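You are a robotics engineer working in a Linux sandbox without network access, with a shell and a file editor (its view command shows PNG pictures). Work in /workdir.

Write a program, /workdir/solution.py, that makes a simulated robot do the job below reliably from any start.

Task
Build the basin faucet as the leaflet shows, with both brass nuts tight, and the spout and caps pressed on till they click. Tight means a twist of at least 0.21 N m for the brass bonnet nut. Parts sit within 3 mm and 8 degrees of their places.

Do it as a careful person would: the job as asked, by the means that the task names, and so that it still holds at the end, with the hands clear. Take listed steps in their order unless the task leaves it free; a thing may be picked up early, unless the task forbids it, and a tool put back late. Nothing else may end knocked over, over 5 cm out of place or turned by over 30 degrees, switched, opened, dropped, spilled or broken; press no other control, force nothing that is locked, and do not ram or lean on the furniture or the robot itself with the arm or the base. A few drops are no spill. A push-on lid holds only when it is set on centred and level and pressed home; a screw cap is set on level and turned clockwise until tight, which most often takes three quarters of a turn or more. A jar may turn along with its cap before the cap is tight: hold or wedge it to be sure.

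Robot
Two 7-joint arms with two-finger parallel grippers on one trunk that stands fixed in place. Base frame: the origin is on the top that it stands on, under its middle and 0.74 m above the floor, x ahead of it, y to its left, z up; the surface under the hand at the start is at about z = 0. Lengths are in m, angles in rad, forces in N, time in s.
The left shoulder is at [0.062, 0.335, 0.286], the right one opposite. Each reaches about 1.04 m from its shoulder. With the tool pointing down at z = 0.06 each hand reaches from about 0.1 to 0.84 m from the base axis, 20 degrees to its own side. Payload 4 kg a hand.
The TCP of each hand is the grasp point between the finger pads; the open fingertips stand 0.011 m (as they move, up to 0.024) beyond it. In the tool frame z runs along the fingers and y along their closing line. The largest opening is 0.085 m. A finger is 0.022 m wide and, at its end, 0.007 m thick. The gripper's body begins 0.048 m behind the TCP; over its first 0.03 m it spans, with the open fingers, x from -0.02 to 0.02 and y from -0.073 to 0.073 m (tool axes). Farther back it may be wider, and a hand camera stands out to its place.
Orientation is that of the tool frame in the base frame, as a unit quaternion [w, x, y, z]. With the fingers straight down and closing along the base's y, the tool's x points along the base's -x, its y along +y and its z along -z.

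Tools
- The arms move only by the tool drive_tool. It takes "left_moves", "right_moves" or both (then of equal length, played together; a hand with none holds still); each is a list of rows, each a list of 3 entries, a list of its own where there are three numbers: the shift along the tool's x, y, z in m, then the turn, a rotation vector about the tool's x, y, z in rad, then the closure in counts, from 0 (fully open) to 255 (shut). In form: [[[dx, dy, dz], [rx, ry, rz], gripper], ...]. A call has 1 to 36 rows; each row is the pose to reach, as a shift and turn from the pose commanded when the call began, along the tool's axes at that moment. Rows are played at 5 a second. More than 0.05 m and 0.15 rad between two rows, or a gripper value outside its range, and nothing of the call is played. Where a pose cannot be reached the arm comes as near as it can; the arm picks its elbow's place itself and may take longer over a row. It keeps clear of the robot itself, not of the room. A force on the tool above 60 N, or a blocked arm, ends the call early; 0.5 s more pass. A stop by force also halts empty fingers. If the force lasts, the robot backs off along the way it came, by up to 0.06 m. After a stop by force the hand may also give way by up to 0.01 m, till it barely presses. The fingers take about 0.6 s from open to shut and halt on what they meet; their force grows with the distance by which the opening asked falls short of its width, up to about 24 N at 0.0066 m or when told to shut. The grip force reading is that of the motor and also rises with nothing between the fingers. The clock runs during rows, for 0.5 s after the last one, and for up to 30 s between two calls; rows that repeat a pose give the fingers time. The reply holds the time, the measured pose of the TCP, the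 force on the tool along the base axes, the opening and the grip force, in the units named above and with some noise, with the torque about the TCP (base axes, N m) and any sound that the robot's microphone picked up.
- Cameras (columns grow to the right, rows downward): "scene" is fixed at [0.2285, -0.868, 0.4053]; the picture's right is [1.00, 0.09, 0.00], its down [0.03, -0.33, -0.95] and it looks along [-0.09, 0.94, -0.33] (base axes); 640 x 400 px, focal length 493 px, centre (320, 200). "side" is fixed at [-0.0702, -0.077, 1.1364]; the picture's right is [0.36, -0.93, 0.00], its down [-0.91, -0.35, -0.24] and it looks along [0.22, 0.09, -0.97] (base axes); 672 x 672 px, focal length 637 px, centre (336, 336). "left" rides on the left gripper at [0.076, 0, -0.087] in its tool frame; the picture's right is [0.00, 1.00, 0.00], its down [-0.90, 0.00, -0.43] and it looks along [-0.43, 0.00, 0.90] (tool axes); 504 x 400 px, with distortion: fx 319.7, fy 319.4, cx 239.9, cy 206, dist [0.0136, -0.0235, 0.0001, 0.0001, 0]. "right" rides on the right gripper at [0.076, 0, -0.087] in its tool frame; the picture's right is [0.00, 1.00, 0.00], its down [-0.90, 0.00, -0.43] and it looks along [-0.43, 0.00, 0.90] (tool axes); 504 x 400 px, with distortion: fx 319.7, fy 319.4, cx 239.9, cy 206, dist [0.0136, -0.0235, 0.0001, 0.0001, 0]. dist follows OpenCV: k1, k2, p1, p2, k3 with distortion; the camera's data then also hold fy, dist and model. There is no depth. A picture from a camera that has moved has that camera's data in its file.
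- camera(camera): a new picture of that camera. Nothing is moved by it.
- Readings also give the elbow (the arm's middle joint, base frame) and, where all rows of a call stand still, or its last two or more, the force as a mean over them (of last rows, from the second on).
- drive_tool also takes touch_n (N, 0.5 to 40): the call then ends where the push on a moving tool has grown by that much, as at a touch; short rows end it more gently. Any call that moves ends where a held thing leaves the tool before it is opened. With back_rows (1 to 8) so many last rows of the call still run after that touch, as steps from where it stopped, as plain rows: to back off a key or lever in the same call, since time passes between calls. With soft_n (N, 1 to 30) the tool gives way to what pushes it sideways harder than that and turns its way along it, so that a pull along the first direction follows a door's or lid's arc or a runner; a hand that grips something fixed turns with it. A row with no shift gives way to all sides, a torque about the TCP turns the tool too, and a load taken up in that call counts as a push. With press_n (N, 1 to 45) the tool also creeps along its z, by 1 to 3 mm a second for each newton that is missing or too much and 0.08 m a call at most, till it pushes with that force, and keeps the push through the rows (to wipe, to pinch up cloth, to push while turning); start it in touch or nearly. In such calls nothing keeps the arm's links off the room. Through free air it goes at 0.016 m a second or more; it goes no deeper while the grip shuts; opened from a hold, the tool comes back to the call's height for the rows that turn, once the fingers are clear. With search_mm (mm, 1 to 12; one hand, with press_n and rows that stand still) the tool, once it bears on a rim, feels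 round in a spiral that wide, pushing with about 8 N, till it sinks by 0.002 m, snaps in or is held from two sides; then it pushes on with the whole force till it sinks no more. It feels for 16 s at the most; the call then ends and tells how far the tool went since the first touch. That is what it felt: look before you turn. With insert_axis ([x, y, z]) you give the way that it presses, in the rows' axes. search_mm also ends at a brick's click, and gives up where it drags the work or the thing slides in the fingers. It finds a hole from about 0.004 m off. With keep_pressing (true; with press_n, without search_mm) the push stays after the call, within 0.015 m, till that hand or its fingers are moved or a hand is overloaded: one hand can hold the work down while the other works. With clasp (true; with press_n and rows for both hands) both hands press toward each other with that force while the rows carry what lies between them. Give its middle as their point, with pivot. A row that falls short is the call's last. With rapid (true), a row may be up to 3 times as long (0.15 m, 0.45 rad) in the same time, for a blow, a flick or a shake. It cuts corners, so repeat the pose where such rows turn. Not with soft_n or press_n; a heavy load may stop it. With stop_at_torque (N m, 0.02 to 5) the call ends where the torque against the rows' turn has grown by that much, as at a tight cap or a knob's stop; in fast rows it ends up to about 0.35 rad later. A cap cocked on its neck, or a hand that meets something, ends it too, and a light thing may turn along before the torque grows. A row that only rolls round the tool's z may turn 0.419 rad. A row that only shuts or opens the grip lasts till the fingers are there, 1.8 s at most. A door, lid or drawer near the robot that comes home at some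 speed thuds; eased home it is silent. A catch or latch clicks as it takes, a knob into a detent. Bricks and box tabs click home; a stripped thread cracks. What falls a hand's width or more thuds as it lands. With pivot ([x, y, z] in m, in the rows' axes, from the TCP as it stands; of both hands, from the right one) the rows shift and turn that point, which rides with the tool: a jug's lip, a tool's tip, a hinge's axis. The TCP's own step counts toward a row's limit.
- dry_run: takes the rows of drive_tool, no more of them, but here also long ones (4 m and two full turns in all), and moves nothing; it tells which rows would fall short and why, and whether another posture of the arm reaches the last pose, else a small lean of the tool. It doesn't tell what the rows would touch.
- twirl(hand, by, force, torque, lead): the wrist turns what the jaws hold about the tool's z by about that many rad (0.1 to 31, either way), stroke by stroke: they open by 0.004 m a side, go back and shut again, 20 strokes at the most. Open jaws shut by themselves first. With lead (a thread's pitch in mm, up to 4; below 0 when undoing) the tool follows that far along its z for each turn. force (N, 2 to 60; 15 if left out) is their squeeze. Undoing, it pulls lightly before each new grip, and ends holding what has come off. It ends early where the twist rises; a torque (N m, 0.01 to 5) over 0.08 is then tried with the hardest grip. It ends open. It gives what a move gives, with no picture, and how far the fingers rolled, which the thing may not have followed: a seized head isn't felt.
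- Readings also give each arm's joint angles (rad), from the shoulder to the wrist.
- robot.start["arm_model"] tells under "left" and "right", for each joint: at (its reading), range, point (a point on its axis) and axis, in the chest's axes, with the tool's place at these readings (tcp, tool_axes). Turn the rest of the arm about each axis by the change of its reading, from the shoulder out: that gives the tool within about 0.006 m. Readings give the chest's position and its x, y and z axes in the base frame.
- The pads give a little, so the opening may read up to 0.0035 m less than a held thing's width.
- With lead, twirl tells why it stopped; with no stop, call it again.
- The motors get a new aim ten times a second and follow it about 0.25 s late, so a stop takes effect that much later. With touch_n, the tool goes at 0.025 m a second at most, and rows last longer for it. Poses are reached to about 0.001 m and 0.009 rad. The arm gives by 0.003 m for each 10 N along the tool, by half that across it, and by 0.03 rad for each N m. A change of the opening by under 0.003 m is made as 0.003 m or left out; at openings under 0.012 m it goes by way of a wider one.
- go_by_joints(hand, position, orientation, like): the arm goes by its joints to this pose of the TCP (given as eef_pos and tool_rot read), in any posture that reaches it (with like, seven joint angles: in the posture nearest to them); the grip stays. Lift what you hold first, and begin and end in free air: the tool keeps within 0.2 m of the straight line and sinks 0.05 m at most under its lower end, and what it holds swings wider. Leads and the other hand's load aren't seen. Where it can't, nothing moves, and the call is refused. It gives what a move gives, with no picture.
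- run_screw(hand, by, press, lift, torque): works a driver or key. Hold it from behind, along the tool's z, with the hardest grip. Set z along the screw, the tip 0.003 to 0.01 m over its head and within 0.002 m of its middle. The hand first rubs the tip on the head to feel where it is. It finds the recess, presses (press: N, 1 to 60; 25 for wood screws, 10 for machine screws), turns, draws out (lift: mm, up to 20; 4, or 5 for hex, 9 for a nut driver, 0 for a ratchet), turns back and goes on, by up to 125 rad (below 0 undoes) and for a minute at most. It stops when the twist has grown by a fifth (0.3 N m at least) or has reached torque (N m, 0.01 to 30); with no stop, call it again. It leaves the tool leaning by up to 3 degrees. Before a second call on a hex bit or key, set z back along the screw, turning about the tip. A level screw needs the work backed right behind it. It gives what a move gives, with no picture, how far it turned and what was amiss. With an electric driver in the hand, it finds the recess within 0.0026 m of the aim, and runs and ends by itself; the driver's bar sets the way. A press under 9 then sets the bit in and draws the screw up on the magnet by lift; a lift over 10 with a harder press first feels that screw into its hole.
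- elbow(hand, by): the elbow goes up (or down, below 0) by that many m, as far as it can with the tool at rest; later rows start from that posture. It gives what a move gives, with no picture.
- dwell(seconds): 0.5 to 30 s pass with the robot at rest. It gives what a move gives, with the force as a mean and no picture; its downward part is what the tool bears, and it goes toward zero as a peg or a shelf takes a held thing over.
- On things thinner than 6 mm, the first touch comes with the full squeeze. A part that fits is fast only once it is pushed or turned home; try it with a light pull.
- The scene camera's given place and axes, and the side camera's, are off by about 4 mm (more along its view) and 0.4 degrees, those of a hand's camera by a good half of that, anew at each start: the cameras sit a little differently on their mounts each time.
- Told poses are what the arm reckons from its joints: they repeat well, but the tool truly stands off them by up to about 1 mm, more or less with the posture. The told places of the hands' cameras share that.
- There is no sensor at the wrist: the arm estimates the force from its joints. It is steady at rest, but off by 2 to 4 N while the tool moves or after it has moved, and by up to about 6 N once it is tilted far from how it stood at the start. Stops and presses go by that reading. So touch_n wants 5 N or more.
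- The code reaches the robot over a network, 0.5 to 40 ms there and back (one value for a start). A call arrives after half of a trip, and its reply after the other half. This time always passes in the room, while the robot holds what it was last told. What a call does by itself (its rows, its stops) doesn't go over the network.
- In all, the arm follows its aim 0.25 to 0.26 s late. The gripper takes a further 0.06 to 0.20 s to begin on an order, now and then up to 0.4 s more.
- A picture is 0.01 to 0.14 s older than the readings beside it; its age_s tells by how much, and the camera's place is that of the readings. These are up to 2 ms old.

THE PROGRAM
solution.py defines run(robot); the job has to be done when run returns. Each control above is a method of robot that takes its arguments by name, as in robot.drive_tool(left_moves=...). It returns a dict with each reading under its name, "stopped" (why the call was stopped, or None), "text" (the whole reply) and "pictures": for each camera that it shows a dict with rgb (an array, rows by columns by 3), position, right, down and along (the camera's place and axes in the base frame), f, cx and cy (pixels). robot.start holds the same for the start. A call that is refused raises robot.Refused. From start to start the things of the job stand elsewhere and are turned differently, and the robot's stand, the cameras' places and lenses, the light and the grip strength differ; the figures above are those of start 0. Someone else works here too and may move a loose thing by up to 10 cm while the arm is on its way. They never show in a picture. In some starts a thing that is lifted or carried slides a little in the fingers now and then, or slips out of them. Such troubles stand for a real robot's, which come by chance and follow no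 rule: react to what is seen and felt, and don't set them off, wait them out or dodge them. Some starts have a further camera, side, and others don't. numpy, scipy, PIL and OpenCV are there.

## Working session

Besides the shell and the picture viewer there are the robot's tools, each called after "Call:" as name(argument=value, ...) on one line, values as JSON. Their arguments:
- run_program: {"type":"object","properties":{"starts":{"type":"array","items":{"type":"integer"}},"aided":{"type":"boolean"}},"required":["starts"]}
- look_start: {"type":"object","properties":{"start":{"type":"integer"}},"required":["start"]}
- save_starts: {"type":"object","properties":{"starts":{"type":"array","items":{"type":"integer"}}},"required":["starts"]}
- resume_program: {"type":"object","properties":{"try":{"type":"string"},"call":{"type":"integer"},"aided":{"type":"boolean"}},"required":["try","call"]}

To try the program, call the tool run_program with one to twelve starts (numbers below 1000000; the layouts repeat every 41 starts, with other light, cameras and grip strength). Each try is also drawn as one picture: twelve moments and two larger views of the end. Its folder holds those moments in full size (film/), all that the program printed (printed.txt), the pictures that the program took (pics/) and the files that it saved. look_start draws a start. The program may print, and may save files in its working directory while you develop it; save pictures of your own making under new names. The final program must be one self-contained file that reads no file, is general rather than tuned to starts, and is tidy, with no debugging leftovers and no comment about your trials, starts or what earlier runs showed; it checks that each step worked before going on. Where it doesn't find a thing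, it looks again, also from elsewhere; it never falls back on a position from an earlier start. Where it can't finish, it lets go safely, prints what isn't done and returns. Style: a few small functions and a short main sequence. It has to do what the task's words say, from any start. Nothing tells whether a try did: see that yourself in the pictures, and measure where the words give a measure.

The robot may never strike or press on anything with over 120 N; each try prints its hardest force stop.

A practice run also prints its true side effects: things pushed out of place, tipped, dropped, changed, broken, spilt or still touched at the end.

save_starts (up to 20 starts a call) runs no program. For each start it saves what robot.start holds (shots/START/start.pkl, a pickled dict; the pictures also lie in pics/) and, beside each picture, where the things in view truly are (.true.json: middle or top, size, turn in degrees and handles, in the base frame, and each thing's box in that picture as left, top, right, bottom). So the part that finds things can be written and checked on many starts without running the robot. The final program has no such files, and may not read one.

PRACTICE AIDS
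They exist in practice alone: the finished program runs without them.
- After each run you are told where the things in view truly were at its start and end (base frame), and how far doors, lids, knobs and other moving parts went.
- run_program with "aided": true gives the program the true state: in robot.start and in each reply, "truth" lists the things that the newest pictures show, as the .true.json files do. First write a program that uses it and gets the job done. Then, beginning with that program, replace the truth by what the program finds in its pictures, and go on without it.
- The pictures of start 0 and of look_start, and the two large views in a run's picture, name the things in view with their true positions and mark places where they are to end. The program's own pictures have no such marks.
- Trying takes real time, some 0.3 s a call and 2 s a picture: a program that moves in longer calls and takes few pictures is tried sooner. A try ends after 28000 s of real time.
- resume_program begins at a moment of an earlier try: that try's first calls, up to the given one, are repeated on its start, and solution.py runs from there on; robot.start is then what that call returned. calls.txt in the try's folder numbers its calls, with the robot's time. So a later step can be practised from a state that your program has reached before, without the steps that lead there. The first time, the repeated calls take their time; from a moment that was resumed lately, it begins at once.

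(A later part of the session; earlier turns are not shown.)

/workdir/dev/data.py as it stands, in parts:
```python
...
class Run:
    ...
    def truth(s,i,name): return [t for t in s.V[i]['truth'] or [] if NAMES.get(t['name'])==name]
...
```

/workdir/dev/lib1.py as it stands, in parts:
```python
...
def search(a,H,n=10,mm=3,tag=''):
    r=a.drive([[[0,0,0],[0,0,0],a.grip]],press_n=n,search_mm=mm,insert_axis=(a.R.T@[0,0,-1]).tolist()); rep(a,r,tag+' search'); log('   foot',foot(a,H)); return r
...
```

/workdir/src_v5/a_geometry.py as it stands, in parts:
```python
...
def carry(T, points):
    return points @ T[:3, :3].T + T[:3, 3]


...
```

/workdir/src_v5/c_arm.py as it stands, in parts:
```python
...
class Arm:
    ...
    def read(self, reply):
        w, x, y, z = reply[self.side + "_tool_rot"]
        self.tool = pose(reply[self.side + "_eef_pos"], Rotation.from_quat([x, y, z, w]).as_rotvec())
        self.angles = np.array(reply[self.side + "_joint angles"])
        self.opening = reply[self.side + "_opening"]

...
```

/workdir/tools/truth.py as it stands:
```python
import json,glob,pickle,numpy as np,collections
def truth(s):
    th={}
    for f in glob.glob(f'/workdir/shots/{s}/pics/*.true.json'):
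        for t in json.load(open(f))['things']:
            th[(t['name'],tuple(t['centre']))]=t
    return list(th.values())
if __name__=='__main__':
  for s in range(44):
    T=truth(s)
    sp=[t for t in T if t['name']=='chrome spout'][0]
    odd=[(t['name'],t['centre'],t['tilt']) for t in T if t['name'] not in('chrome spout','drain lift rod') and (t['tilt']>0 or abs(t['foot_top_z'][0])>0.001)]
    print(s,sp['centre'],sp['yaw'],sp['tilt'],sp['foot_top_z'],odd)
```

```bash
cd /workdir; cat tools/tr.sh; for s in 127 131; do echo == $s; grep -n "TROUBLE" runs/023_start$s/log.txt | head -8; done; grep -n -B42 -A12 "TROUBLE in stand_up" runs/023_start127/log.txt | cut -c1-230
```

```text
#!/bin/bash
# tr.sh RUN START [before] [after] [nth]: log around nth trouble
f=runs/$1_start$2/log.txt; n=$(grep -n "TROUBLE in fit\|REFUSED" $f | sed -n "${5:-1}p" | cut -d: -f1)
echo "--- $f"; sed -n "$((n-${3:-12})),$((n+${4:-2}))p" $f | sed 's/; the commanded pose.*//; s/  */ /g; s/\[ /[/g' | cut -c1-190
== 127
84: 102  215.0     TROUBLE in feel_load the fingers don't hold the seat
85: 102  215.0    TROUBLE in grasp the fingers don't hold the seat
86: 102  215.0   TROUBLE in take the fingers don't hold the seat
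87: 102  215.0  TROUBLE in fit the fingers don't hold the seat
889: 853 1493.5     TROUBLE in grasp the left hand stopped short
890: 853 1493.5    TROUBLE in regrip the left hand stopped short
891: 853 1493.5   TROUBLE in stand_up the left hand stopped short
892: 853 1493.5  TROUBLE in fit the left hand stopped short
== 131
785: 750 1416.0  TROUBLE in fit no red cap is seen
968: 942 1687.0     TROUBLE in grasp the left hand stopped short
969: 942 1687.0    TROUBLE in regrip the left hand stopped short
970: 942 1687.0   TROUBLE in stand_up the left hand stopped short
971: 942 1687.0  TROUBLE in fit the left hand stopped short
1028:1016 1799.7    TROUBLE in review the rod is no longer where it was
1029:1016 1799.7   TROUBLE in take the rod is no longer where it was
1030:1016 1799.7  TROUBLE in fit the rod is no longer where it was
849- 816 1440.8   . drive l 3 [  0.   0. -60.]  -> [344.4  61.2 241.6] F [-1.9 -1.6 -1.8] o 23.5 
850- 816 1440.8  stand_up 
851- 816 1440.8   regrip 
852- 817 1443.8    . drive l 1 [ 0.22  0.67 -0.33]  -> [344.8  60.2 241.2] F [-0.4  0.3 -0.5] o 23.5 
853- 818 1444.5    . drive l 1 [0. 0. 0.]  -> [344.8  60.3 241.2] F [-0.4  0.3 -0.4] o 23.5 
854- 819 1445.5    . drive l 2 [0. 0. 0.]  -> [344.8  60.3 241.2] F [-0.4  0.3 -0.4] o 23.5 
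855- 820 1448.9     . drive l 14 [0. 0. 0.]  -> [345.2  60.6 241.1] F [-0.5 -0.9 -0.2] o 23.5 
856- 823 1453.3     . drive l 14 [0. 0. 0.]  -> [345.2  60.3 241.3] F [-1.4 -0.3  0. ] o 23.5 
857- 825 1454.4     as_seen= v149 v150 [0.17 0.04 0.01] -0.07 cpu 0.4
858- 825 1454.4     standing_rod= [345.76  59.5   30.36] 0.07 true-est [-0.19 -0.65 -0.66] yaw -90.0/90 tilt 4/5 cpu 0.1
859- 825 1454.4    inspect= off [ 0.76 -0.66  0.35] turn [-3.66  3.18 -0.  ] true-est [-0.19 -0.65 -0.66] yaw -90.0/90 tilt 4/5 cpu 0.8
860- 825 1454.4    grasp 
861- 826 1456.0     . drive l 2 [-10.74  -5.52  55.2 ]  -> [336.1  67.9 186.2] F [ 0.1 -0.6  0.4] o 23.5 
862- 827 1458.1     . drive l 8 [-0.  0. 35.] {'touch_n': 8} -> [337.9  66.1 151. ] F [-0.9 -0.1  0.7] o 23.1 
863- 828 1459.0     . drive l 1 [-0.  0.  0.]  -> [337.9  66.1 151. ] F [-0.8 -0.2  0.9] o 13.6 
864- 829 1459.9     . drive l 2 [-0.  0.  0.]  -> [337.9  66.1 151. ] F [-0.9 -0.1  0.8] o 13.6 
865- 831 1461.0     feel_load= v151 [  0.14  -0.08 121.08] [0.01 0.05] true-est [-0.13 -0.45 -0.67] yaw -90.0/90 tilt 4/5 cpu 0.3
866- 832 1462.6    . drive l 4 [8.29 4.04 0.69]  -> [345.3  60.3 151.3] F [-4.1  0.2  0.9] o 13.6 
867- 832 1462.6   let_go 
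868- 833 1463.7    . drive l 1 [-0.  0. -0.]  -> [345.3  60.4 151.2] F [-3.7  0.6  0.9] o 23.5 
869- 834 1464.7    . drive l 2 [-0.  0. -0.]  -> [345.3  60.4 151.2] F [-3.6  0.5  0.9] o 23.5 
870- 835 1466.0    . drive l 4 [  0.   0. -30.]  -> [344.9  60.4 181.3] F [-1.5 -0.8  0.3] o 23.5 
871- 836 1467.1    . drive l 3 [ -0.   0. -60.]  -> [345.1  60.3 241.8] F [ 0.2 -0.6 -2. ] o 23.5 
872- 837 1470.5    . drive l 14 [-0.  0.  0.]  -> [345.   60.4 241.1] F [-2.3 -0.9 -0.7] o 23.5 
873- 840 1475.0    . drive l 14 [-0.  0.  0.]  -> [345.3  60.2 241.4] F [-0.8 -0.3  0.3] o 23.5 
874- 842 1476.0    as_seen= v152 v153 [ 0.15 -0.08  0.06] -0.03 cpu 0.5
875- 842 1476.0    standing_rod= [344.83  58.28  30.7 ] 0.03 true-est [-4.38 -5.95 -0.8 ] yaw -90.0/90 tilt 4/7 cpu 0.1
876- 842 1476.0   inspect= off [-0.14 -1.76  0.64] turn [ 0.55  6.78 -0.  ] true-est [-4.38 -5.95 -0.8 ] yaw -90.0/90 tilt 4/7 cpu 0.9
877- 842 1476.0   regrip 
878- 843 1479.3    . drive l 1 [-0.25  0.19  0.01]  -> [345.2  60.1 241.4] F [-0.8 -0.2  0.3] o 23.5 
879- 844 1480.0    . drive l 1 [0. 0. 0.]  -> [345.1  60.1 241.3] F [-0.8 -0.2  0.3] o 23.5 
880- 845 1481.0    . drive l 2 [0. 0. 0.]  -> [345.2  60.1 241.4] F [-0.8 -0.2  0.3] o 23.5 
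881- 846 1484.3     . drive l 14 [0. 0. 0.]  -> [344.9  60.1 241.2] F [-1.5 -1.5 -2.1] o 23.5 
882- 849 1488.8     . drive l 14 [0. 0. 0.]  -> [345.   60.2 241.2] F [-0.5 -0.4 -0.6] o 23.5 
883- 851 1489.9     as_seen= v154 v155 [ 0.07 -0.13  0.09] -0.07 cpu 0.4
884- 851 1489.9     standing_rod= [344.89  57.52  31.3 ] 0.04 true-est [-3.91 -7.07 -1.15] yaw -90.0/90 tilt 4/9 cpu 0.1
885- 851 1489.9    inspect= off [-0.   -2.48  1.21] turn [ 0.    8.69 -0.  ] true-est [-3.91 -7.07 -1.15] yaw -90.0/90 tilt 4/9 cpu 0.8
886- 851 1489.9    grasp 
887- 852 1491.5     . drive l 2 [ -5.34 -20.4   55.5 ]  -> [345.3  81.5 185.9] F [-1.3 -0.8  0.1] o 23.5 
888- 853 1493.5     . drive l 8 [ 0.  0. 35.] {'touch_n': 8} -> [345.8  77.3 164.7] F [0.1 0.  1.9] o 23.5  STOP: stopped in row 7 (left hand): the force on the tool changed by as much as was asked; the commanded pose now lies on 
889- 853 1493.5     TROUBLE in grasp the left hand stopped short
890- 853 1493.5    TROUBLE in regrip the left hand stopped short
891: 853 1493.5   TROUBLE in stand_up the left hand stopped short
892- 853 1493.5  TROUBLE in fit the left hand stopped short
893- 853 1493.5 free_hands 
894- 853 1493.5  let_go 
895- 854 1494.2   . drive l 1 [0. 0. 0.]  -> [344.7  78.  164.9] F [ 1.3 -0.3  0.2] o 23.5 
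896- 855 1495.1   . drive l 2 [ 0.  0. -0.]  -> [344.8  77.9 164.9] F [ 1.3 -0.3  0.2] o 23.5 
897- 856 1496.4   . drive l 4 [  0.   0. -30.]  -> [345.3  82.9 194.2] F [-1.4 -1.1  0.2] o 23.5 
898- 857 1497.6   . drive l 3 [  0.   0. -60.]  -> [344.8  91.7 253.5] F [-0.4 -0.8  1. ] o 23.5 
899- 857 1497.6 survey 
900- 858 1500.3  . go_by l    -> [292.9 297.4 408.4] F [-1.  -1.2 -0.2] o 23.5 miss 0.8 dq 0.00
901- 859 1501.6  . drive l 1 [0. 0. 0.]  -> [292.9 297.3 408.3] F [-1.1 -1.2  0. ] o 85.3 
902- 860 1502.5  . drive l 2 [0. 0. 0.]  -> [292.9 297.3 408.3] F [-1.1 -1.2 -0.1] o 85.3 
903- 863 1505.5  . go_by l    -> [403.4 306.3 392.2] F [-4.2 -0.2  0.4] o 85.3 miss 0.7 dq 0.08
```

```bash
cd /workdir/dev && cat > x6.py <<'E'
from data import *
ims=[]
for s in range(124,136):
    R=Run(f'023_start{s}'); tube=carry(R.body,np.array([-.04,0,0])); tube=np.round(tube/.005)*.005
    out=[]
    for i,x in enumerate(R.V):
        if 'stand_up' in x['stack'] and x['truth']:
            t=R.truth(i,'rod')
            if t:
                k=(('G' if 'feel_load' in x['stack'] else 'r' if 'regrip' in x['stack'] else 'c'),tuple(((t[0]['centre']-tube)*1e3).round().astype(int).tolist()),t[0]['tilt'])
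                if not out or out[-1]!=k: out.append(k)
    print(s,' '.join('%s%s/%s'%k for k in out).replace(', ',','))
E
python x6.py; cd ..; for s in 124 125 126 128 129 130 131 133 134 135; do echo $s; grep "inspect= " runs/023_start$s/log.txt | cut -c13-150 | sed 's/  */ /g'; done
```

```text
124 r(0,-1,87)/1 G(0,-1,87)/1 c(2,-1,86)/4 r(2,-1,86)/4 G(2,-1,86)/4 c(2,0,87)/3
125 r(-1,0,87)/0 G(-1,0,87)/0 c(-2,-1,87)/2
126 r(1,1,87)/0 G(1,1,87)/0 c(0,0,87)/0
127 r(-3,2,86)/4 G(-3,2,86)/4 c(-4,-1,86)/4 r(-4,-1,86)/4
128 r(-4,1,86)/4 G(-4,1,86)/4 c(-1,0,87)/0
129 r(-3,0,87)/3 G(-3,1,87)/3 c(-3,-1,87)/3
130 r(0,0,87)/1 G(0,0,87)/1 c(2,0,86)/4 r(2,0,86)/4 G(2,1,86)/4 c(2,1,86)/4 r(2,1,86)/4 G(2,1,86)/3 c(-2,0,87)/0
131 r(-3,-1,87)/3
132 
133 r(1,-2,87)/3 G(1,-2,87)/3 c(0,-2,87)/3
134 r(-1,0,87)/0 G(-1,0,87)/0 c(0,2,87)/3 r(0,2,87)/3 G(0,2,87)/3 c(-1,-1,87)/0
135 r(-3,1,87)/3 G(-3,2,87)/3 c(2,0,86)/4 r(2,0,86)/4 G(2,0,87)/4 c(-1,0,87)/0
124
 inspect= off [-0.53 0.04 -0.69] turn [0. 0. 1.24] true-est [-3.95 1.65 -2.47] yaw -90.0/-179 tilt 5/0 cpu 0.9
 inspect= off [ 0.56 -0.47 -0.58] turn [ 0.33 -0.28 0. ] true-est [-0.33 -0.37 1. ] yaw -90.0/90 tilt 1/0 cpu 0.8
 inspect= off [-0.56 0.2 0.49] turn [ 3.57 -1.24 0. ] true-est [-0.6 0.55 -1.26] yaw -90.0/90 tilt 4/4 cpu 0.8
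 inspect= off [-0.59 0.2 0.41] turn [ 3.66 -1.23 0. ] true-est [-0.62 0.37 -1.03] yaw -90.0/90 tilt 4/4 cpu 0.8
 inspect= off [-0.19 -0.05 0.09] turn [ 2.69 0.65 -0. ] true-est [ 0.07 -0.4 0.44] yaw -90.0/90 tilt 3/3 cpu 0.7
125
 inspect= off [-0.64 -0.04 -0.6 ] turn [-0. 0. 1.32] true-est [-4.21 1.37 -3.26] yaw -90.0/-179 tilt 5/0 cpu 0.8
 inspect= off [-0.9 0.06 -0.63] turn [-0.01 -0. -0. ] true-est [-0. 0.1 0.55] yaw -105.0/75 tilt 0/0 cpu 0.8
 inspect= off [-0.28 -0.17 0.02] turn [-0.98 -1.04 -0. ] true-est [-0.04 0.4 -0.32] yaw -105.0/75 tilt 2/1 cpu 0.7
126
 inspect= off [ 0.06 0.54 -0.93] turn [-0. 0. 0.76] true-est [ 1.33 3.77 -2.08] yaw 180.0/91 tilt 4/0 cpu 0.8
 inspect= off [0.4 0.68 0.5 ] turn [-0.24 0.14 -0. ] true-est [1.22 0.07 0.28] yaw -180.0/0 tilt 0/0 cpu 0.7
 inspect= off [-0.15 0.87 0.51] turn [-0.03 -0.01 -0. ] true-est [ 1.01 -0.9 0.15] yaw -180.0/0 tilt 0/0 cpu 0.7
128
 inspect= off [-0.64 0.09 -0.62] turn [-0. 0. 1.14] true-est [-4.28 1.41 -2.15] yaw -90.0/-179 tilt 5/0 cpu 0.8
 inspect= off [ 0.98 -0.49 0.15] turn [-4.54 2.25 -0.01] true-est [-0.68 0.73 -0.16] yaw -90.0/90 tilt 4/5 cpu 0.6
 inspect= off [-0.5 0.72 0.08] turn [-0.03 0.05 -0. ] true-est [-0.88 0.34 0.16] yaw -90.0/90 tilt 0/0 cpu 0.7
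129
 inspect= off [-0.6 0.09 -0.69] turn [0. 0. 0.98] true-est [-3.85 0.59 -2.36] yaw -90.0/-179 tilt 4/0 cpu 0.9
 inspect= off [ 0.3 -0.06 -0.04] turn [-1.66 2.57 0. ] true-est [ 0.22 -0.71 0.58] yaw -45.0/135 tilt 3/3 cpu 0.8
 inspect= off [0.26 0.01 0.16] turn [-2.11 2.02 -0. ] true-est [ 0. -0.77 0.45] yaw -45.0/135 tilt 3/3 cpu 0.8
130
 inspect= off [-0.52 -0.12 -0.37] turn [-0. 0. 1.98] true-est [-3.63 0.61 -2.68] yaw -89.0/-178 tilt 4/0 cpu 0.9
 inspect= off [0.74 0.13 0.1 ] turn [0.22 0.31 0. ] true-est [-1.04 -0.22 0.36] yaw -135.0/45 tilt 1/0 cpu 0.8
 inspect= off [-0.33 -0.08 -0.3 ] turn [ 1.67 2.65 -0. ] true-est [-0.46 -0.68 -0.1 ] yaw -135.0/45 tilt 4/3 cpu 0.8
 inspect= off [-0.33 -0.09 -0. ] turn [1.59 2.71 0. ] true-est [-0.65 -0.65 -0.35] yaw -135.0/45 tilt 4/3 cpu 0.9
 inspect= off [-0.28 -0.14 0.68] turn [0.98 2.9 0. ] true-est [-0.41 -0.29 -1.21] yaw -136.0/45 tilt 4/3 cpu 0.9
 inspect= off [-0.38 -0.18 0.36] turn [1.15 3.14 0. ] true-est [-0.68 -0.29 -0.93] yaw -136.0/45 tilt 4/3 cpu 0.8
 inspect= off [-0.72 -0.24 0.18] turn [-0.16 -0.31 -0. ] true-est [-0.73 0.11 0.13] yaw -136.0/45 tilt 0/0 cpu 0.8
131
 inspect= off [-0.13 0.02 -0.87] turn [-0. -0. 1.07] true-est [-5.02 0.57 -2.3 ] yaw -90.0/-179 tilt 5/0 cpu 0.9
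 inspect= off [-0.21 -0.46 0.25] turn [-0.34 3.54 -0. ] true-est [-4.9 -4.15 0.37] yaw -120.0/60 tilt 3/4 cpu 0.8
133
 inspect= off [-0.48 0.05 -0.73] turn [ 0. -0. 1.12] true-est [-3.82 0.85 -2.33] yaw -90.0/-179 tilt 5/0 cpu 0.8
 inspect= off [-0.07 0.06 0.17] turn [2.13 1.32 0. ] true-est [-1.13 -0.36 0.43] yaw -165.0/15 tilt 3/2 cpu 0.6
 inspect= off [-0. 0.12 -0.08] turn [ 2.52 -0.56 0. ] true-est [-0.21 -0.06 0.7 ] yaw -166.0/15 tilt 3/3 cpu 0.7
134
 inspect= off [-0.69 -0.06 -0.59] turn [0. 0. 1.21] true-est [-3.87 1.72 -2.53] yaw -90.0/-179 tilt 4/0 cpu 0.9
 inspect= off [-0.29 0. 0.03] turn [-0. -0. -0.] true-est [0.15 1.68 0.67] yaw 180.0/-0 tilt 0/0 cpu 0.8
 inspect= off [-0.02 -0.35 -0.02] turn [-3.16 0.16 -0. ] true-est [0.66 0.55 1.01] yaw -180.0/-0 tilt 3/3 cpu 0.8
 inspect= off [-0.02 -0.17 0.3 ] turn [-2.67 0.39 -0. ] true-est [0.61 0.66 0.33] yaw -180.0/-0 tilt 3/3 cpu 0.8
 inspect= off [-0.45 -0.2 0.16] turn [-0. -0. 0.] true-est [0.09 0.4 0.64] yaw -180.0/-0 tilt 0/0 cpu 0.8
135
 inspect= off [-0.49 0.22 -0.71] turn [-0. 0. 1.87] true-est [-4.49 0.56 -2.44] yaw -89.0/-178 tilt 5/0 cpu 0.8
 inspect= off [ 0.54 -0.28 0.28] turn [-3.64 -1.16 -0. ] true-est [ 0.22 -0.16 0.12] yaw -135.0/45 tilt 3/4 cpu 0.7
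 inspect= off [-0.4 0.04 0.34] turn [2.53 2.09 0. ] true-est [-0.43 0.7 -0.94] yaw -135.0/45 tilt 4/3 cpu 0.7
 inspect= off [-0.29 0.01 0.11] turn [ 2.2 2.05 -0. ] true-est [-0.16 0.21 -0.25] yaw -135.0/45 tilt 4/3 cpu 0.7
 inspect= off [-0.51 0.4 -0.51] turn [-0.63 -0.08 -0. ] true-est [ 0.4 -0.73 0.81] yaw -135.0/45 tilt 0/1 cpu 0.7
```

```bash
cd /workdir && tools/tr.sh 023 127 16 0 1; tools/tr.sh 023 125 12 0 1;  tools/tr.sh 023 133 12 0 1; tools/tr.sh 023 124 10 0 1;
```

```text
--- runs/023_start127/log.txt
 88 164.4 choose_way= seat [474.43 241.89 0. ] tilt 0 left slant 0 goal [304.75 140.08 53.35] cpu 0.3
 89 197.7 . go_by l -> [474.9 241.5 117.9] F [-0.3 -0.7 0. ] o 85.3 miss 0.6 dq 0.01
 90 199.0 . drive l 1 [0. -0. 0.] -> [474.8 241.7 117.9] F [-0.5 -1.5 -1. ] o 29.6 
 91 200.0 . drive l 2 [0. -0. 0.] -> [474.8 241.8 117.9] F [-0.5 -1.5 -0.9] o 29.6 
 92 203.3 . drive l 14 [0. -0. 0.] -> [474.4 242.7 118.5] F [-0.9 -0.3 -1. ] o 29.6 
 95 207.8 . drive l 14 [-0. -0. 0.] -> [474.5 242.1 117.7] F [-1.5 0.5 0.3] o 29.6 
 97 208.8 sighted seat [474.91 242.26 0.39] tilt 0 mark 0.89
 97 208.8 review= v21 v22 [474.91 242.26 0.39] true-est [0.09 -0.26 -0.39] yaw -68.0/0 tilt 0/0 cpu 0.1
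 97 208.8 grasp 
 98 210.0 . drive l 2 [-0.08 -0.6 54.61] -> [475.5 242.5 63. ] F [-0.9 0.7 0.5] o 29.6 
 99 212.2 . drive l 8 [0. -0. 35.] {'touch_n': 8} -> [475.2 242.3 28.3] F [-1.8 0.7 -0.5] o 29.6 
 100 213.1 . drive l 1 [0. -0. 0.] -> [475.2 242.3 28.2] F [-1.9 0.7 -0.4] o 15.0 
 101 214.0 . drive l 2 [0. -0. 0.] -> [475.3 242.3 28.3] F [-1.9 0.7 -0.4] o 15.0 
 102 215.0 TROUBLE in feel_load the fingers don't hold the seat
 102 215.0 TROUBLE in grasp the fingers don't hold the seat
 102 215.0 TROUBLE in take the fingers don't hold the seat
 102 215.0 TROUBLE in fit the fingers don't hold the seat
--- runs/023_start125/log.txt
 135 259.2 review= v28 v29 [210.98 434.42 -1.15] true-est [0.02 0.58 1.15] yaw 15.0/0 tilt 0/0 cpu 0.1
 135 259.2 grasp 
 136 260.4 . drive r 2 [-1.49 -1.03 55.77] -> [210.7 419.8 60. ] F [1.8 -1.6 0.5] o 30.8 
 137 262.5 . drive r 8 [0. 0. 35.] {'touch_n': 8} -> [210.3 429.5 25.8] F [1.7 -0.7 -0.2] o 30.8 
 138 263.7 . drive r 1 [0. 0. -0.] -> [211.1 429.4 26.8] F [1.3 0. -0.4] o 16.7 
 139 264.6 . drive r 2 [0. 0. -0.] -> [211.1 429.4 26.8] F [1.3 0.1 -0.2] o 16.7 
 141 265.6 feel_load= v30 [-2.89 -0.01 28.25] [15.81 0.08] true-est [0.87 1.58 1.15] yaw 15.0/0 tilt 0/0 cpu 0.1
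 142 267.2 . drive r 5 [11.03 0. -38.45] -> [210.9 428.6 66.4] F [2.6 0.1 -1.5] o 16.7 
 142 267.2 set_down 
 143 268.3 . drive r 2 [8.27 0. -28.84] -> [210.7 429.3 96.5] F [0.4 -0.5 -1.4] o 16.7 
 144 275.1 . go_by r -> [447.7 -8.2 80.2] F [1.2 -2.6 0.1] o 12.7 miss 87.2 dq 0.33 STOP: stopped (right hand): the held thing left the tool
 144 275.1 TROUBLE in set_down the fingers don't hold the seat
 144 275.1 TROUBLE in fit the fingers don't hold the seat
--- runs/023_start133/log.txt
 98 215.0 . drive r 8 [0. 0. 0.] -> [201. 389.2 114.3] F [0.4 -2. -2.1] o 29.5 
 101 218.2 . drive r 8 [0. 0. 0.] -> [200.5 389.5 114.6] F [-1.1 -1. -0.7] o 29.5 
 103 219.2 sighted seat [192.22 417.87 0.53] tilt 0 mark 0.84
 103 219.2 review= v22 v23 [192.22 417.87 0.53] true-est [0.78 0.13 -0.53] yaw 148.0/0 tilt 0/0 cpu 0.1
 103 219.2 grasp 
 104 220.4 . drive r 2 [-0.26 -0.69 54.37] -> [195.4 403.7 62.3] F [1.2 -2.9 -2.2] o 29.5 
 105 222.5 . drive r 8 [-0. 0. 35.] {'touch_n': 8} -> [193.5 413. 27.5] F [1. -2.5 -2.3] o 29.5 
 106 223.6 . drive r 1 [-0. 0. 0.] -> [193.5 413. 27.7] F [1.2 -2.4 -2.2] o 14.9 
 107 224.5 . drive r 2 [-0. 0. 0.] -> [193.5 413. 27.8] F [1.2 -2.3 -2.2] o 14.9 
 108 225.5 TROUBLE in feel_load the fingers don't hold the seat
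 108 225.5 TROUBLE in grasp the fingers don't hold the seat
 108 225.5 TROUBLE in take the fingers don't hold the seat
 108 225.5 TROUBLE in fit the fingers don't hold the seat
--- runs/023_start124/log.txt
 263 434.6 sighted nut [452.28 144.5 0.05] tilt 0 mark 0.76
 263 434.6 review= v53 v54 [452.28 144.5 0.05] true-est [0.72 0.5 -0.05] yaw -11.0/0 tilt 0/0 cpu 0.2
 263 434.6 grasp 
 264 435.8 . drive l 2 [-0.22 -0.43 54.95] -> [452.1 144.4 60.6] F [0.8 -0.3 0.6] o 44.1 
 265 437.9 . drive l 8 [0. 0. 35.] {'touch_n': 8} -> [452.4 144.5 26.7] F [0.1 2.3 2.3] o 44.1 
 266 439.0 . drive l 1 [0. 0. 0.] -> [452.4 144.5 26.6] F [0.2 2.3 2.3] o 28.1 
 267 439.9 . drive l 2 [0. 0. 0.] -> [452.3 144.5 26.7] F [0.1 2.2 2.3] o 28.1 
 268 440.9 TROUBLE in feel_load the fingers don't hold the nut
 268 440.9 TROUBLE in grasp the fingers don't hold the nut
 268 440.9 TROUBLE in take the fingers don't hold the nut
 268 440.9 TROUBLE in fit the fingers don't hold the nut
```

```bash
cd /workdir && for n in 2 3 4; do tools/tr.sh 023 125 14 0 $n; done
```

```text
--- runs/023_start125/log.txt
 250 442.9 . drive r 1 [-0. 0. 0.] -> [205.4 277.9 114.2] F [1.2 -2.4 -0.2] o 30.4 
 251 443.8 . drive r 2 [-0. 0. 0.] -> [205.4 277.9 114.2] F [1.3 -2.4 -0.2] o 30.4 
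 252 447.1 . drive r 14 [-0. 0. 0.] -> [206.2 277.9 114. ] F [2.2 -1.2 -0.3] o 30.4 
 255 451.6 . drive r 14 [0. 0. 0.] -> [205.4 277.5 114.3] F [3.3 -2.4 0.4] o 30.4 
 257 452.6 sighted red cartridge [185.43 288.77 -0.46] tilt 0 mark 0.64
 257 452.6 review= v52 v53 [185.43 288.77 -0.46] true-est [0.57 1.23 0.46] yaw 63.0/-24 tilt 0/0 cpu 0.9
 257 452.6 grasp 
 258 454.6 . drive r 2 [-0.08 -0.12 55.5 ] -> [192.4 286.5 60.8] F [0.6 -2.5 0.3] o 30.4 
 259 456.5 . drive r 7 [-0. -0. 35.] {'touch_n': 8} -> [182.7 289.9 27. ] F [0.3 -2. -0.7] o 30.4 
 260 457.4 . drive r 1 [0. 0. -0.] -> [183.9 289.8 26.9] F [1.5 -1.3 -0.2] o 24.9 
 261 458.4 . drive r 2 [0. 0. -0.] -> [183.8 289.8 26.9] F [1.4 -1.3 -0.2] o 24.9 
 263 459.4 TROUBLE in feel_load the fingers don't hold the red cartridge
 263 459.4 TROUBLE in grasp the fingers don't hold the red cartridge
 263 459.4 TROUBLE in take the fingers don't hold the red cartridge
 263 459.4 TROUBLE in fit the fingers don't hold the red cartridge
--- runs/023_start125/log.txt
 342 598.9 . drive r 14 [-0. 0. -0.] -> [207.9 291.1 114.1] F [2.7 -2. -0.5] o 30.4 
 344 599.9 sighted red cartridge [185.91 289.04 -0.31] tilt 0 mark 0.65
 344 599.9 sighted red cartridge [185.99 289. 0. ] tilt 0 mark 0.64
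 344 599.9 sighted red cartridge [192.32 277.68 16.78] tilt 103 mark 0.11
 344 599.9 sighted red cartridge [181.62 300.68 16.78] tilt 103 mark 0.07
 344 599.9 review= v71 v72 [185.91 289.04 -0.31] true-est [0.09 0.96 0.31] yaw 64.0/-24 tilt 0/0 cpu 3.5
 344 599.9 grasp 
 345 604.5 . drive r 2 [-0.09 0.02 55.04] -> [192.7 290.3 60.8] F [1.5 -2.7 1.1] o 30.4 
 346 606.6 . drive r 8 [-0. -0. 35.] {'touch_n': 8} -> [183.8 288.7 27.2] F [1.4 0. 1.7] o 30.4 
 347 607.7 . drive r 1 [-0. 0. 0.] -> [183.9 288.9 27.6] F [1.4 0.2 2.1] o 24.3 
 348 608.6 . drive r 2 [-0. 0. 0.] -> [183.9 288.9 27.6] F [1.4 0.3 2.2] o 24.3 
 350 609.6 TROUBLE in feel_load the fingers don't hold the red cartridge
 350 609.6 TROUBLE in grasp the fingers don't hold the red cartridge
 350 609.6 TROUBLE in take the fingers don't hold the red cartridge
 350 609.6 TROUBLE in fit the fingers don't hold the red cartridge
--- runs/023_start125/log.txt
 423 732.9 . drive r 14 [0. -0. 0.] -> [198.7 271.7 114. ] F [2.5 0.4 -0.6] o 29.6 
 425 733.9 sighted red cartridge [185.82 288.83 -0.34] tilt 0 mark 0.62
 425 733.9 sighted red cartridge [186.16 288.51 0. ] tilt 0 mark 0.61
 425 733.9 sighted red cartridge [191.52 276.81 16.78] tilt 103 mark 0.13
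 425 733.9 sighted red cartridge [179.72 298.5 16.78] tilt 103 mark 0.09
 425 733.9 review= v88 v89 [185.82 288.83 -0.34] true-est [0.18 1.17 0.34] yaw 64.0/-24 tilt 0/0 cpu 3.0
 425 733.9 grasp 
 426 738.0 . drive r 2 [1.3 0.86 54.98] -> [189.5 282.9 61.1] F [0.9 0.3 -0.8] o 29.6 
 427 740.1 . drive r 7 [0. 0. 35.] {'touch_n': 8} -> [184.1 290.4 26.7] F [1.3 0.8 0.6] o 29.6 
 428 741.0 . drive r 1 [0. 0. -0.] -> [184.1 290.4 26.9] F [1.3 0.9 1.2] o 24.3 
 429 741.9 . drive r 2 [0. 0. -0.] -> [184.1 290.4 26.9] F [1.2 1. 1.3] o 24.3 
 431 742.9 TROUBLE in feel_load the fingers don't hold the red cartridge
 431 742.9 TROUBLE in grasp the fingers don't hold the red cartridge
 431 742.9 TROUBLE in take the fingers don't hold the red cartridge
 431 742.9 TROUBLE in fit the fingers don't hold the red cartridge
```

```bash
cd /workdir && for n in 1 2 3 4 5; do tools/tr.sh 023 126 8 0 $n; done; tools/tr.sh 023 133 8 0 2; tools/tr.sh 023 135 8 0 1; tools/tr.sh 023 128 8 0 1;  tools/tr.sh 023 128 8 0 2
```

```text
--- runs/023_start126/log.txt
 200 354.5 grasp 
 201 356.7 . drive l 2 [0.07 -2.23 54.58] -> [873.7 155.9 58.4] F [-1.4 0.6 -0.3] o 30.8 
 202 358.8 . drive l 8 [-0. 0. 35.] {'touch_n': 8} -> [890.8 149.4 28.4] F [1.3 0.2 1.3] o 30.8 
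 203 359.9 . drive l 1 [-0. -0. 0.] -> [891.7 149.8 28.3] F [0.5 0.3 1. ] o 24.4 
 204 360.8 . drive l 2 [-0. -0. 0.] -> [891.7 149.8 28.3] F [0.6 0.3 0.9] o 24.4 
 206 361.8 TROUBLE in feel_load the fingers don't hold the red cartridge
 206 361.8 TROUBLE in grasp the fingers don't hold the red cartridge
 206 361.8 TROUBLE in take the fingers don't hold the red cartridge
 206 361.8 TROUBLE in fit the fingers don't hold the red cartridge
--- runs/023_start126/log.txt
 345 585.6 grasp 
 346 587.7 . drive l 2 [0.47 -0.49 54.56] -> [743. 54.2 97.5] F [-1.7 -0.4 -1.4] o 17.2 
 347 589.8 . drive l 8 [-0. 0. 35.] {'touch_n': 8} -> [745.7 50.6 62.3] F [-1.6 0.9 1. ] o 16.8 
 348 590.8 . drive l 1 [0. 0. 0.] -> [746.1 50.2 62.7] F [-2.1 0.3 0.7] o 8.0 
 349 591.7 . drive l 2 [0. 0. 0.] -> [746.1 50.2 62.7] F [-2.2 0.4 0.8] o 8.0 
 351 592.7 feel_load= v69 [-7.94 -0.02 61.69] [7.78 0.03] true-est [0.57 1.19 -0.5 ] yaw 43.0/-48 tilt 0/0 cpu 0.4
 352 594.5 . drive l 4 [5.57 0. -39.61] -> [746.7 50.7 102.3] F [-0.6 0.9 -2. ] o 0.0 STOP: stopped in row 4 (left hand): the held thing left the tool
 352 594.5 TROUBLE in take the fingers don't hold the blue cartridge
 352 594.5 TROUBLE in fit the fingers don't hold the blue cartridge
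--- runs/023_start126/log.txt
 590 1170.8 grasp 
 591 1172.0 . drive l 2 [-0.82 1.01 54.72] -> [857.6 72.8 72.3] F [0.5 0.4 1.9] o 52.4 
 592 1174.2 . drive l 8 [0. 0. 35.] {'touch_n': 8} -> [870.9 69.2 40.1] F [-0.3 1.1 -0.1] o 52.4 
 593 1175.1 . drive l 1 [0. 0. 0.] -> [870.8 69.1 39.9] F [-0.1 1.1 0.2] o 37.6 
 594 1176.0 . drive l 2 [0. 0. 0.] -> [870.8 69.1 39.9] F [-0.2 1.1 0.1] o 37.6 
 595 1177.0 TROUBLE in feel_load the fingers don't hold the cover
 595 1177.0 TROUBLE in grasp the fingers don't hold the cover
 595 1177.0 TROUBLE in take the fingers don't hold the cover
 595 1177.0 TROUBLE in fit the fingers don't hold the cover
--- runs/023_start126/log.txt
 708 1355.3 grasp 
 709 1356.5 . drive l 2 [0.13 -0.1 54.89] -> [409.2 124.6 60.9] F [0.7 0.7 1.3] o 36.8 
 710 1358.6 . drive l 8 [0. 0. 35.] {'touch_n': 8} -> [409.2 125.1 25.8] F [0.3 -0.9 1.8] o 36.4 
 711 1359.8 . drive l 1 [0. 0. 0.] -> [409.3 125. 26. ] F [0.5 -0.7 2.2] o 25.6 
 712 1360.7 . drive l 2 [0. 0. 0.] -> [409.3 125. 26.1] F [0.5 -0.7 2.2] o 25.6 
 714 1361.7 TROUBLE in feel_load the fingers don't hold the bushing
 714 1361.7 TROUBLE in grasp the fingers don't hold the bushing
 714 1361.7 TROUBLE in take the fingers don't hold the bushing
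 714 1361.7 TROUBLE in fit the fingers don't hold the bushing
--- runs/023_start126/log.txt
 786 1479.3 grasp 
 787 1483.0 . drive r 2 [0.09 0.8 54.94] -> [410.2 124.9 61.3] F [-2. 0.3 1.4] o 36.4 
 788 1485.1 . drive r 8 [-0. 0. 35.] {'touch_n': 8} -> [410. 124.7 26.1] F [-0.5 -0.2 0.5] o 36.4 
 789 1486.2 . drive r 1 [-0. 0. 0.] -> [410. 124.6 26.2] F [-0.5 -0.1 0.3] o 25.6 
 790 1487.1 . drive r 2 [-0. 0. 0.] -> [410. 124.7 26.2] F [-0.4 -0.1 0.3] o 25.6 
 792 1488.1 TROUBLE in feel_load the fingers don't hold the bushing
 792 1488.1 TROUBLE in grasp the fingers don't hold the bushing
 792 1488.1 TROUBLE in take the fingers don't hold the bushing
 792 1488.1 TROUBLE in fit the fingers don't hold the bushing
--- runs/023_start133/log.txt
 557 1099.9 grasp 
 558 1101.2 . drive r 2 [-0.19 -0.69 55.09] -> [157. -28.3 59.9] F [0.5 -1.9 -0.9] o 36.7 
 559 1103.3 . drive r 8 [0. 0. 35.] {'touch_n': 8} -> [157.2 -27.9 25.1] F [-1. -0.6 -2.3] o 36.7 
 560 1104.5 . drive r 1 [0. 0. 0.] -> [157.2 -28. 25. ] F [-0.9 -0.6 -2.2] o 25.2 
 561 1105.4 . drive r 2 [0. 0. 0.] -> [157.2 -28. 25. ] F [-0.9 -0.6 -2.2] o 25.2 
 563 1106.4 TROUBLE in feel_load the fingers don't hold the bushing
 563 1106.4 TROUBLE in grasp the fingers don't hold the bushing
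 563 1106.4 TROUBLE in take the fingers don't hold the bushing
 563 1106.4 TROUBLE in fit the fingers don't hold the bushing
--- runs/023_start135/log.txt
 339 759.3 grasp 
 340 760.7 . drive r 2 [-0.4 0.34 54.79] -> [423.6 63.4 72.7] F [0.9 -0.3 1.3] o 52.9 
 341 762.8 . drive r 8 [-0. 0. 35.] {'touch_n': 8} -> [423.1 64. 37.5] F [-0.3 -0.5 -0.5] o 52.9 
 342 763.7 . drive r 1 [-0. 0. 0.] -> [423.1 64. 37.4] F [-0.3 -0.5 -0.4] o 36.7 
 343 764.6 . drive r 2 [-0. 0. 0.] -> [423.2 64. 37.5] F [-0.3 -0.5 -0.5] o 36.7 
 344 765.6 TROUBLE in feel_load the fingers don't hold the cover
 344 765.6 TROUBLE in grasp the fingers don't hold the cover
 344 765.6 TROUBLE in take the fingers don't hold the cover
 344 765.6 TROUBLE in fit the fingers don't hold the cover
--- runs/023_start128/log.txt
 176 319.9 grasp 
 177 322.1 . drive l 2 [0.42 -0.76 55.46] -> [613.7 263.7 95.3] F [0.7 1.1 1.2] o 18.4 
 178 324.3 . drive l 8 [0. 0. 35.] {'touch_n': 8} -> [613.2 264. 59.9] F [0.6 1.4 0.4] o 18.4 
 179 325.2 . drive l 1 [0. 0. 0.] -> [613.1 264.1 59.6] F [0.6 1.3 0.4] o 8.0 
 180 326.2 . drive l 2 [0. 0. 0.] -> [613.1 264.1 59.6] F [0.7 1.5 0.5] o 8.0 
 182 327.2 feel_load= v37 [0.41 -0. 60.05] [-0.23 0. ] true-est [-0.27 0. 0.46] yaw -179.0/0 tilt 0/0 cpu 0.5
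 183 329.1 . drive l 4 [0. 0. -40.] -> [612.9 263.7 100. ] F [0.3 2.2 -2.6] o 0.0 STOP: stopped in row 4 (left hand): the held thing left the tool
 183 329.1 TROUBLE in take the fingers don't hold the red cartridge
 183 329.1 TROUBLE in fit the fingers don't hold the red cartridge
--- runs/023_start128/log.txt
 408 725.3 . drive l 2 [0. 0. 0.] -> [445.3 463.3 26.8] F [-0.6 1.9 -0.1] o 32.8 
 410 726.3 feel_load= v79 [0.09 0.02 25.99] [0.04 -0.11] true-est [-1.24 -0.2 -0.81] yaw -45.0/-0 tilt 0/0 cpu 0.3
 411 728.2 . drive l 5 [0. 0. -40.] -> [445.1 463.4 66.7] F [0.4 1.9 -1.5] o 32.8 
 411 728.2 set_on 
 411 728.2 line_up 
 412 729.8 . go_by l -> [454.8 394.9 83.6] F [0. 0.4 -1.8] o 28.8 miss 351.4 dq 0.96 STOP: stopped (left hand): the held thing left the tool
 412 729.8 TROUBLE in line_up the fingers don't hold the nut
 412 729.8 TROUBLE in set_on the fingers don't hold the nut
 412 729.8 TROUBLE in fit the fingers don't hold the nut
```

```bash
cd /workdir/dev && cat > x7.py <<'E'
from data import *
import re
# openings after each grasp by kind
res=collections.defaultdict(list)
for d in sorted(glob.glob(f'/workdir/runs/{sys.argv[1]}_start*')):
    L=open(d+'/log.txt').read().split('\n'); kind=None
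    for i,l in enumerate(L):
        m=re.search(r'choose_way= (\D+?) \[',l)
        if m: kind=m.group(1)
        m=re.search(r'=== \d+ (\D+?) \(',l)
        if m: kind=m.group(1)
        if re.search(r' grasp $',l):
            blk=L[i+1:i+7]; k=[j for j,b in enumerate(blk) if 'touch_n' in b]
            if k and len(blk)>k[0]+2:
                m=re.search(r'-> \[(.*?)\] F .* o ([\d.]+)',blk[k[0]+2])
                if m: res[kind.split()[-1]].append((float(m.group(2)),d[-3:],m.group(1).split()[-1]))
for k,v in res.items():
    v=sorted(v); print(k,len(v),' '.join('%.1f'%x[0] for x in v) if k!='seat' else ' '.join('%.1f(%s z%s)'%x for x in v))
E
python x7.py 023
```

```text
seat 29 14.9(133 z27.8) 15.0(127 z28.3) 16.7(125 z26.8) 16.7(125 z27.3) 16.8(128 z28.4) 16.8(133 z27.6) 16.8(133 z28.5) 16.8(133 z29.3) 17.2(126 z28.1) 17.2(128 z28.6) 17.2(129 z28.4) 17.2(129 z29.2) 17.2(134 z28.) 17.2(135 z28.7) 17.3(125 z26.8) 17.3(127 z28.1) 17.3(127 z29.1) 17.3(130 z28.1) 17.3(130 z28.7) 17.3(131 z27.9) 17.3(131 z28.7) 17.3(132 z29.5) 17.5(130 z28.8) 17.5(134 z28.9) 17.6(126 z28.4) 17.6(126 z28.8) 17.7(124 z28.6) 17.7(135 z29.1) 18.0(124 z28.6)
cartridge 31 7.9 7.9 7.9 7.9 8.0 8.0 8.0 8.0 8.0 8.0 8.0 8.0 8.0 8.0 8.0 8.0 8.0 8.0 8.0 8.1 8.1 8.1 8.1 8.2 8.2 9.6 19.2 24.3 24.3 24.4 24.9
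nut 29 28.1 32.0 32.0 32.0 32.3 32.4 32.4 32.4 32.4 32.4 32.5 32.5 32.5 32.5 32.5 32.6 32.8 32.8 32.8 32.8 32.8 32.8 32.8 32.9 32.9 32.9 32.9 32.9 34.4
cover 24 36.7 37.6 40.4 40.8 41.1 41.2 41.2 41.2 41.5 41.5 41.5 41.6 41.6 41.6 42.0 42.0 42.0 42.0 42.0 42.0 42.0 42.0 42.2 42.2
bushing 15 25.2 25.2 25.2 25.2 25.5 25.6 25.6 25.6 25.9 26.0 26.0 26.0 26.0 26.0 26.1
collar 11 42.7 42.8 43.2 43.2 43.5 43.5 43.6 43.6 43.9 43.9 44.0
spout 36 19.9 20.4 20.9 28.8 29.5 29.5 29.5 29.6 29.6 29.6 29.6 29.9 29.9 29.9 29.9 29.9 29.9 29.9 29.9 30.0 30.0 30.0 30.0 30.0 30.0 30.0 30.0 30.0 30.0 30.0 30.0 30.0 30.0 30.0 30.0 58.8
handle 23 30.0 30.0 30.0 30.0 30.3 30.3 30.4 30.4 30.4 30.4 30.4 30.4 30.4 30.4 30.4 30.4 30.4 30.4 30.4 30.4 30.5 30.5 30.8
cap 22 20.3 20.3 20.3 20.4 20.4 20.4 20.4 20.4 20.4 20.4 20.4 20.4 20.7 20.7 20.7 20.8 20.8 20.8 20.8 20.8 20.9 20.9
rod 26 13.6 13.6 13.6 13.6 13.6 13.6 13.6 13.6 13.7 13.7 13.7 13.7 13.9 13.9 13.9 13.9 13.9 14.0 14.0 14.0 14.0 14.0 14.0 14.0 14.1 14.1
```

```bash
cd /workdir && sed -n '/ 412  729.8  TROUBLE in fit/,/=== 5/p' runs/023_start128/log.txt | grep -v "  \. \|^      [a-mo-z]" | cut -c1-200 | sed 's/  */ /g; s/\[ /[/g' | head -120
```

```text
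 412 729.8 TROUBLE in fit the fingers don't hold the nut
 412 729.8 free_hands 
 412 729.8 let_go 
 416 734.2 survey 
 475 812.0 standing_rod= [449.79 161.39 5.03] 0.29 true-est [-0.49 1.37 0.49] yaw -81.0/99 tilt 2/1 cpu 0.1
 475 812.0 survey= body [305.16 9.12 0.2 ] yaw 180.0 
 nut [356.44 217.02 0. ] 0.81 true-est [0.56 0.98 -0. ] yaw 54.0/0 tilt 0/0
 nut [540.57 359.71 0. ] 0.77 true-est [-0.57 0.29 -0. ] yaw 146.0/0 tilt 180/0
 475 812.0 fit =========== 4 nut (0, -80)
 475 812.0 choose_way= nut [356.44 217.02 0. ] tilt 0 right slant 0 goal [305.22 89.15 50.15] cpu 0.3
 475 812.0 take 
 475 812.0 choose_way= nut [356.44 217.02 0. ] tilt 0 right slant 0 goal [305.22 89.15 50.15] cpu 0.3
 484 856.7 sighted nut [356.94 217.76 0.81] tilt 0 mark 0.72
 484 856.7 sighted nut [356.79 217.91 0. ] tilt 0 mark 0.71
 484 856.7 sighted nut [422.25 295.27 0. ] tilt 0 mark 0.11
 484 856.7 sighted nut [366.59 219.12 16.44] tilt 90 mark 0.16
 484 856.7 sighted nut [355.12 211.49 16.44] tilt 90 mark 0.20
 484 856.7 sighted nut [434.19 299.11 16.44] tilt 90 mark 0.05
 484 856.7 sighted nut [434.67 281.72 16.44] tilt 90 mark 0.07
 484 856.7 sighted nut [431.83 147.01 16.44] tilt 90 mark 0.04
 484 856.7 sighted nut [448.46 151.23 16.44] tilt 90 mark 0.06
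 484 856.7 sighted nut [417.38 233.24 16.44] tilt 90 mark 0.05
 484 856.7 sighted nut [411.88 268.16 16.44] tilt 90 mark 0.05
 484 856.7 sighted nut [356.95 217.69 18. ] tilt 180 mark 0.63
 484 856.7 sighted nut [420.47 294.61 18. ] tilt 180 mark 0.10
 484 856.7 review= v94 v95 [356.94 217.76 0.81] true-est [0.06 0.24 -0.81] yaw 54.0/0 tilt 0/0 cpu 3.2
 484 856.7 grasp 
 490 866.8 feel_load= v96 [-0.33 -0.03 26.39] [0.1 0.13] true-est [-0.83 0.8 -0.81] yaw 54.0/-0 tilt 0/0 cpu 0.3
 491 868.7 set_on 
 491 868.7 line_up 
 498 879.7 as_seen= v97 v98 [-0.28 0.28 -0.4 ] 0.01 cpu 0.2
 501 882.5 feel_load= v99 [-0.33 -0.03 26.39] [0.1 0.13] true-est [-0.49 0.73 -0.71] yaw 69.0/15 tilt 0/0 cpu 0.3
 501 882.5 slip_in 
 508 893.1 screw_tight 
 511 1005.2 let_go 
 515 1009.4 fit =========== 5 nut (0, 80)
```

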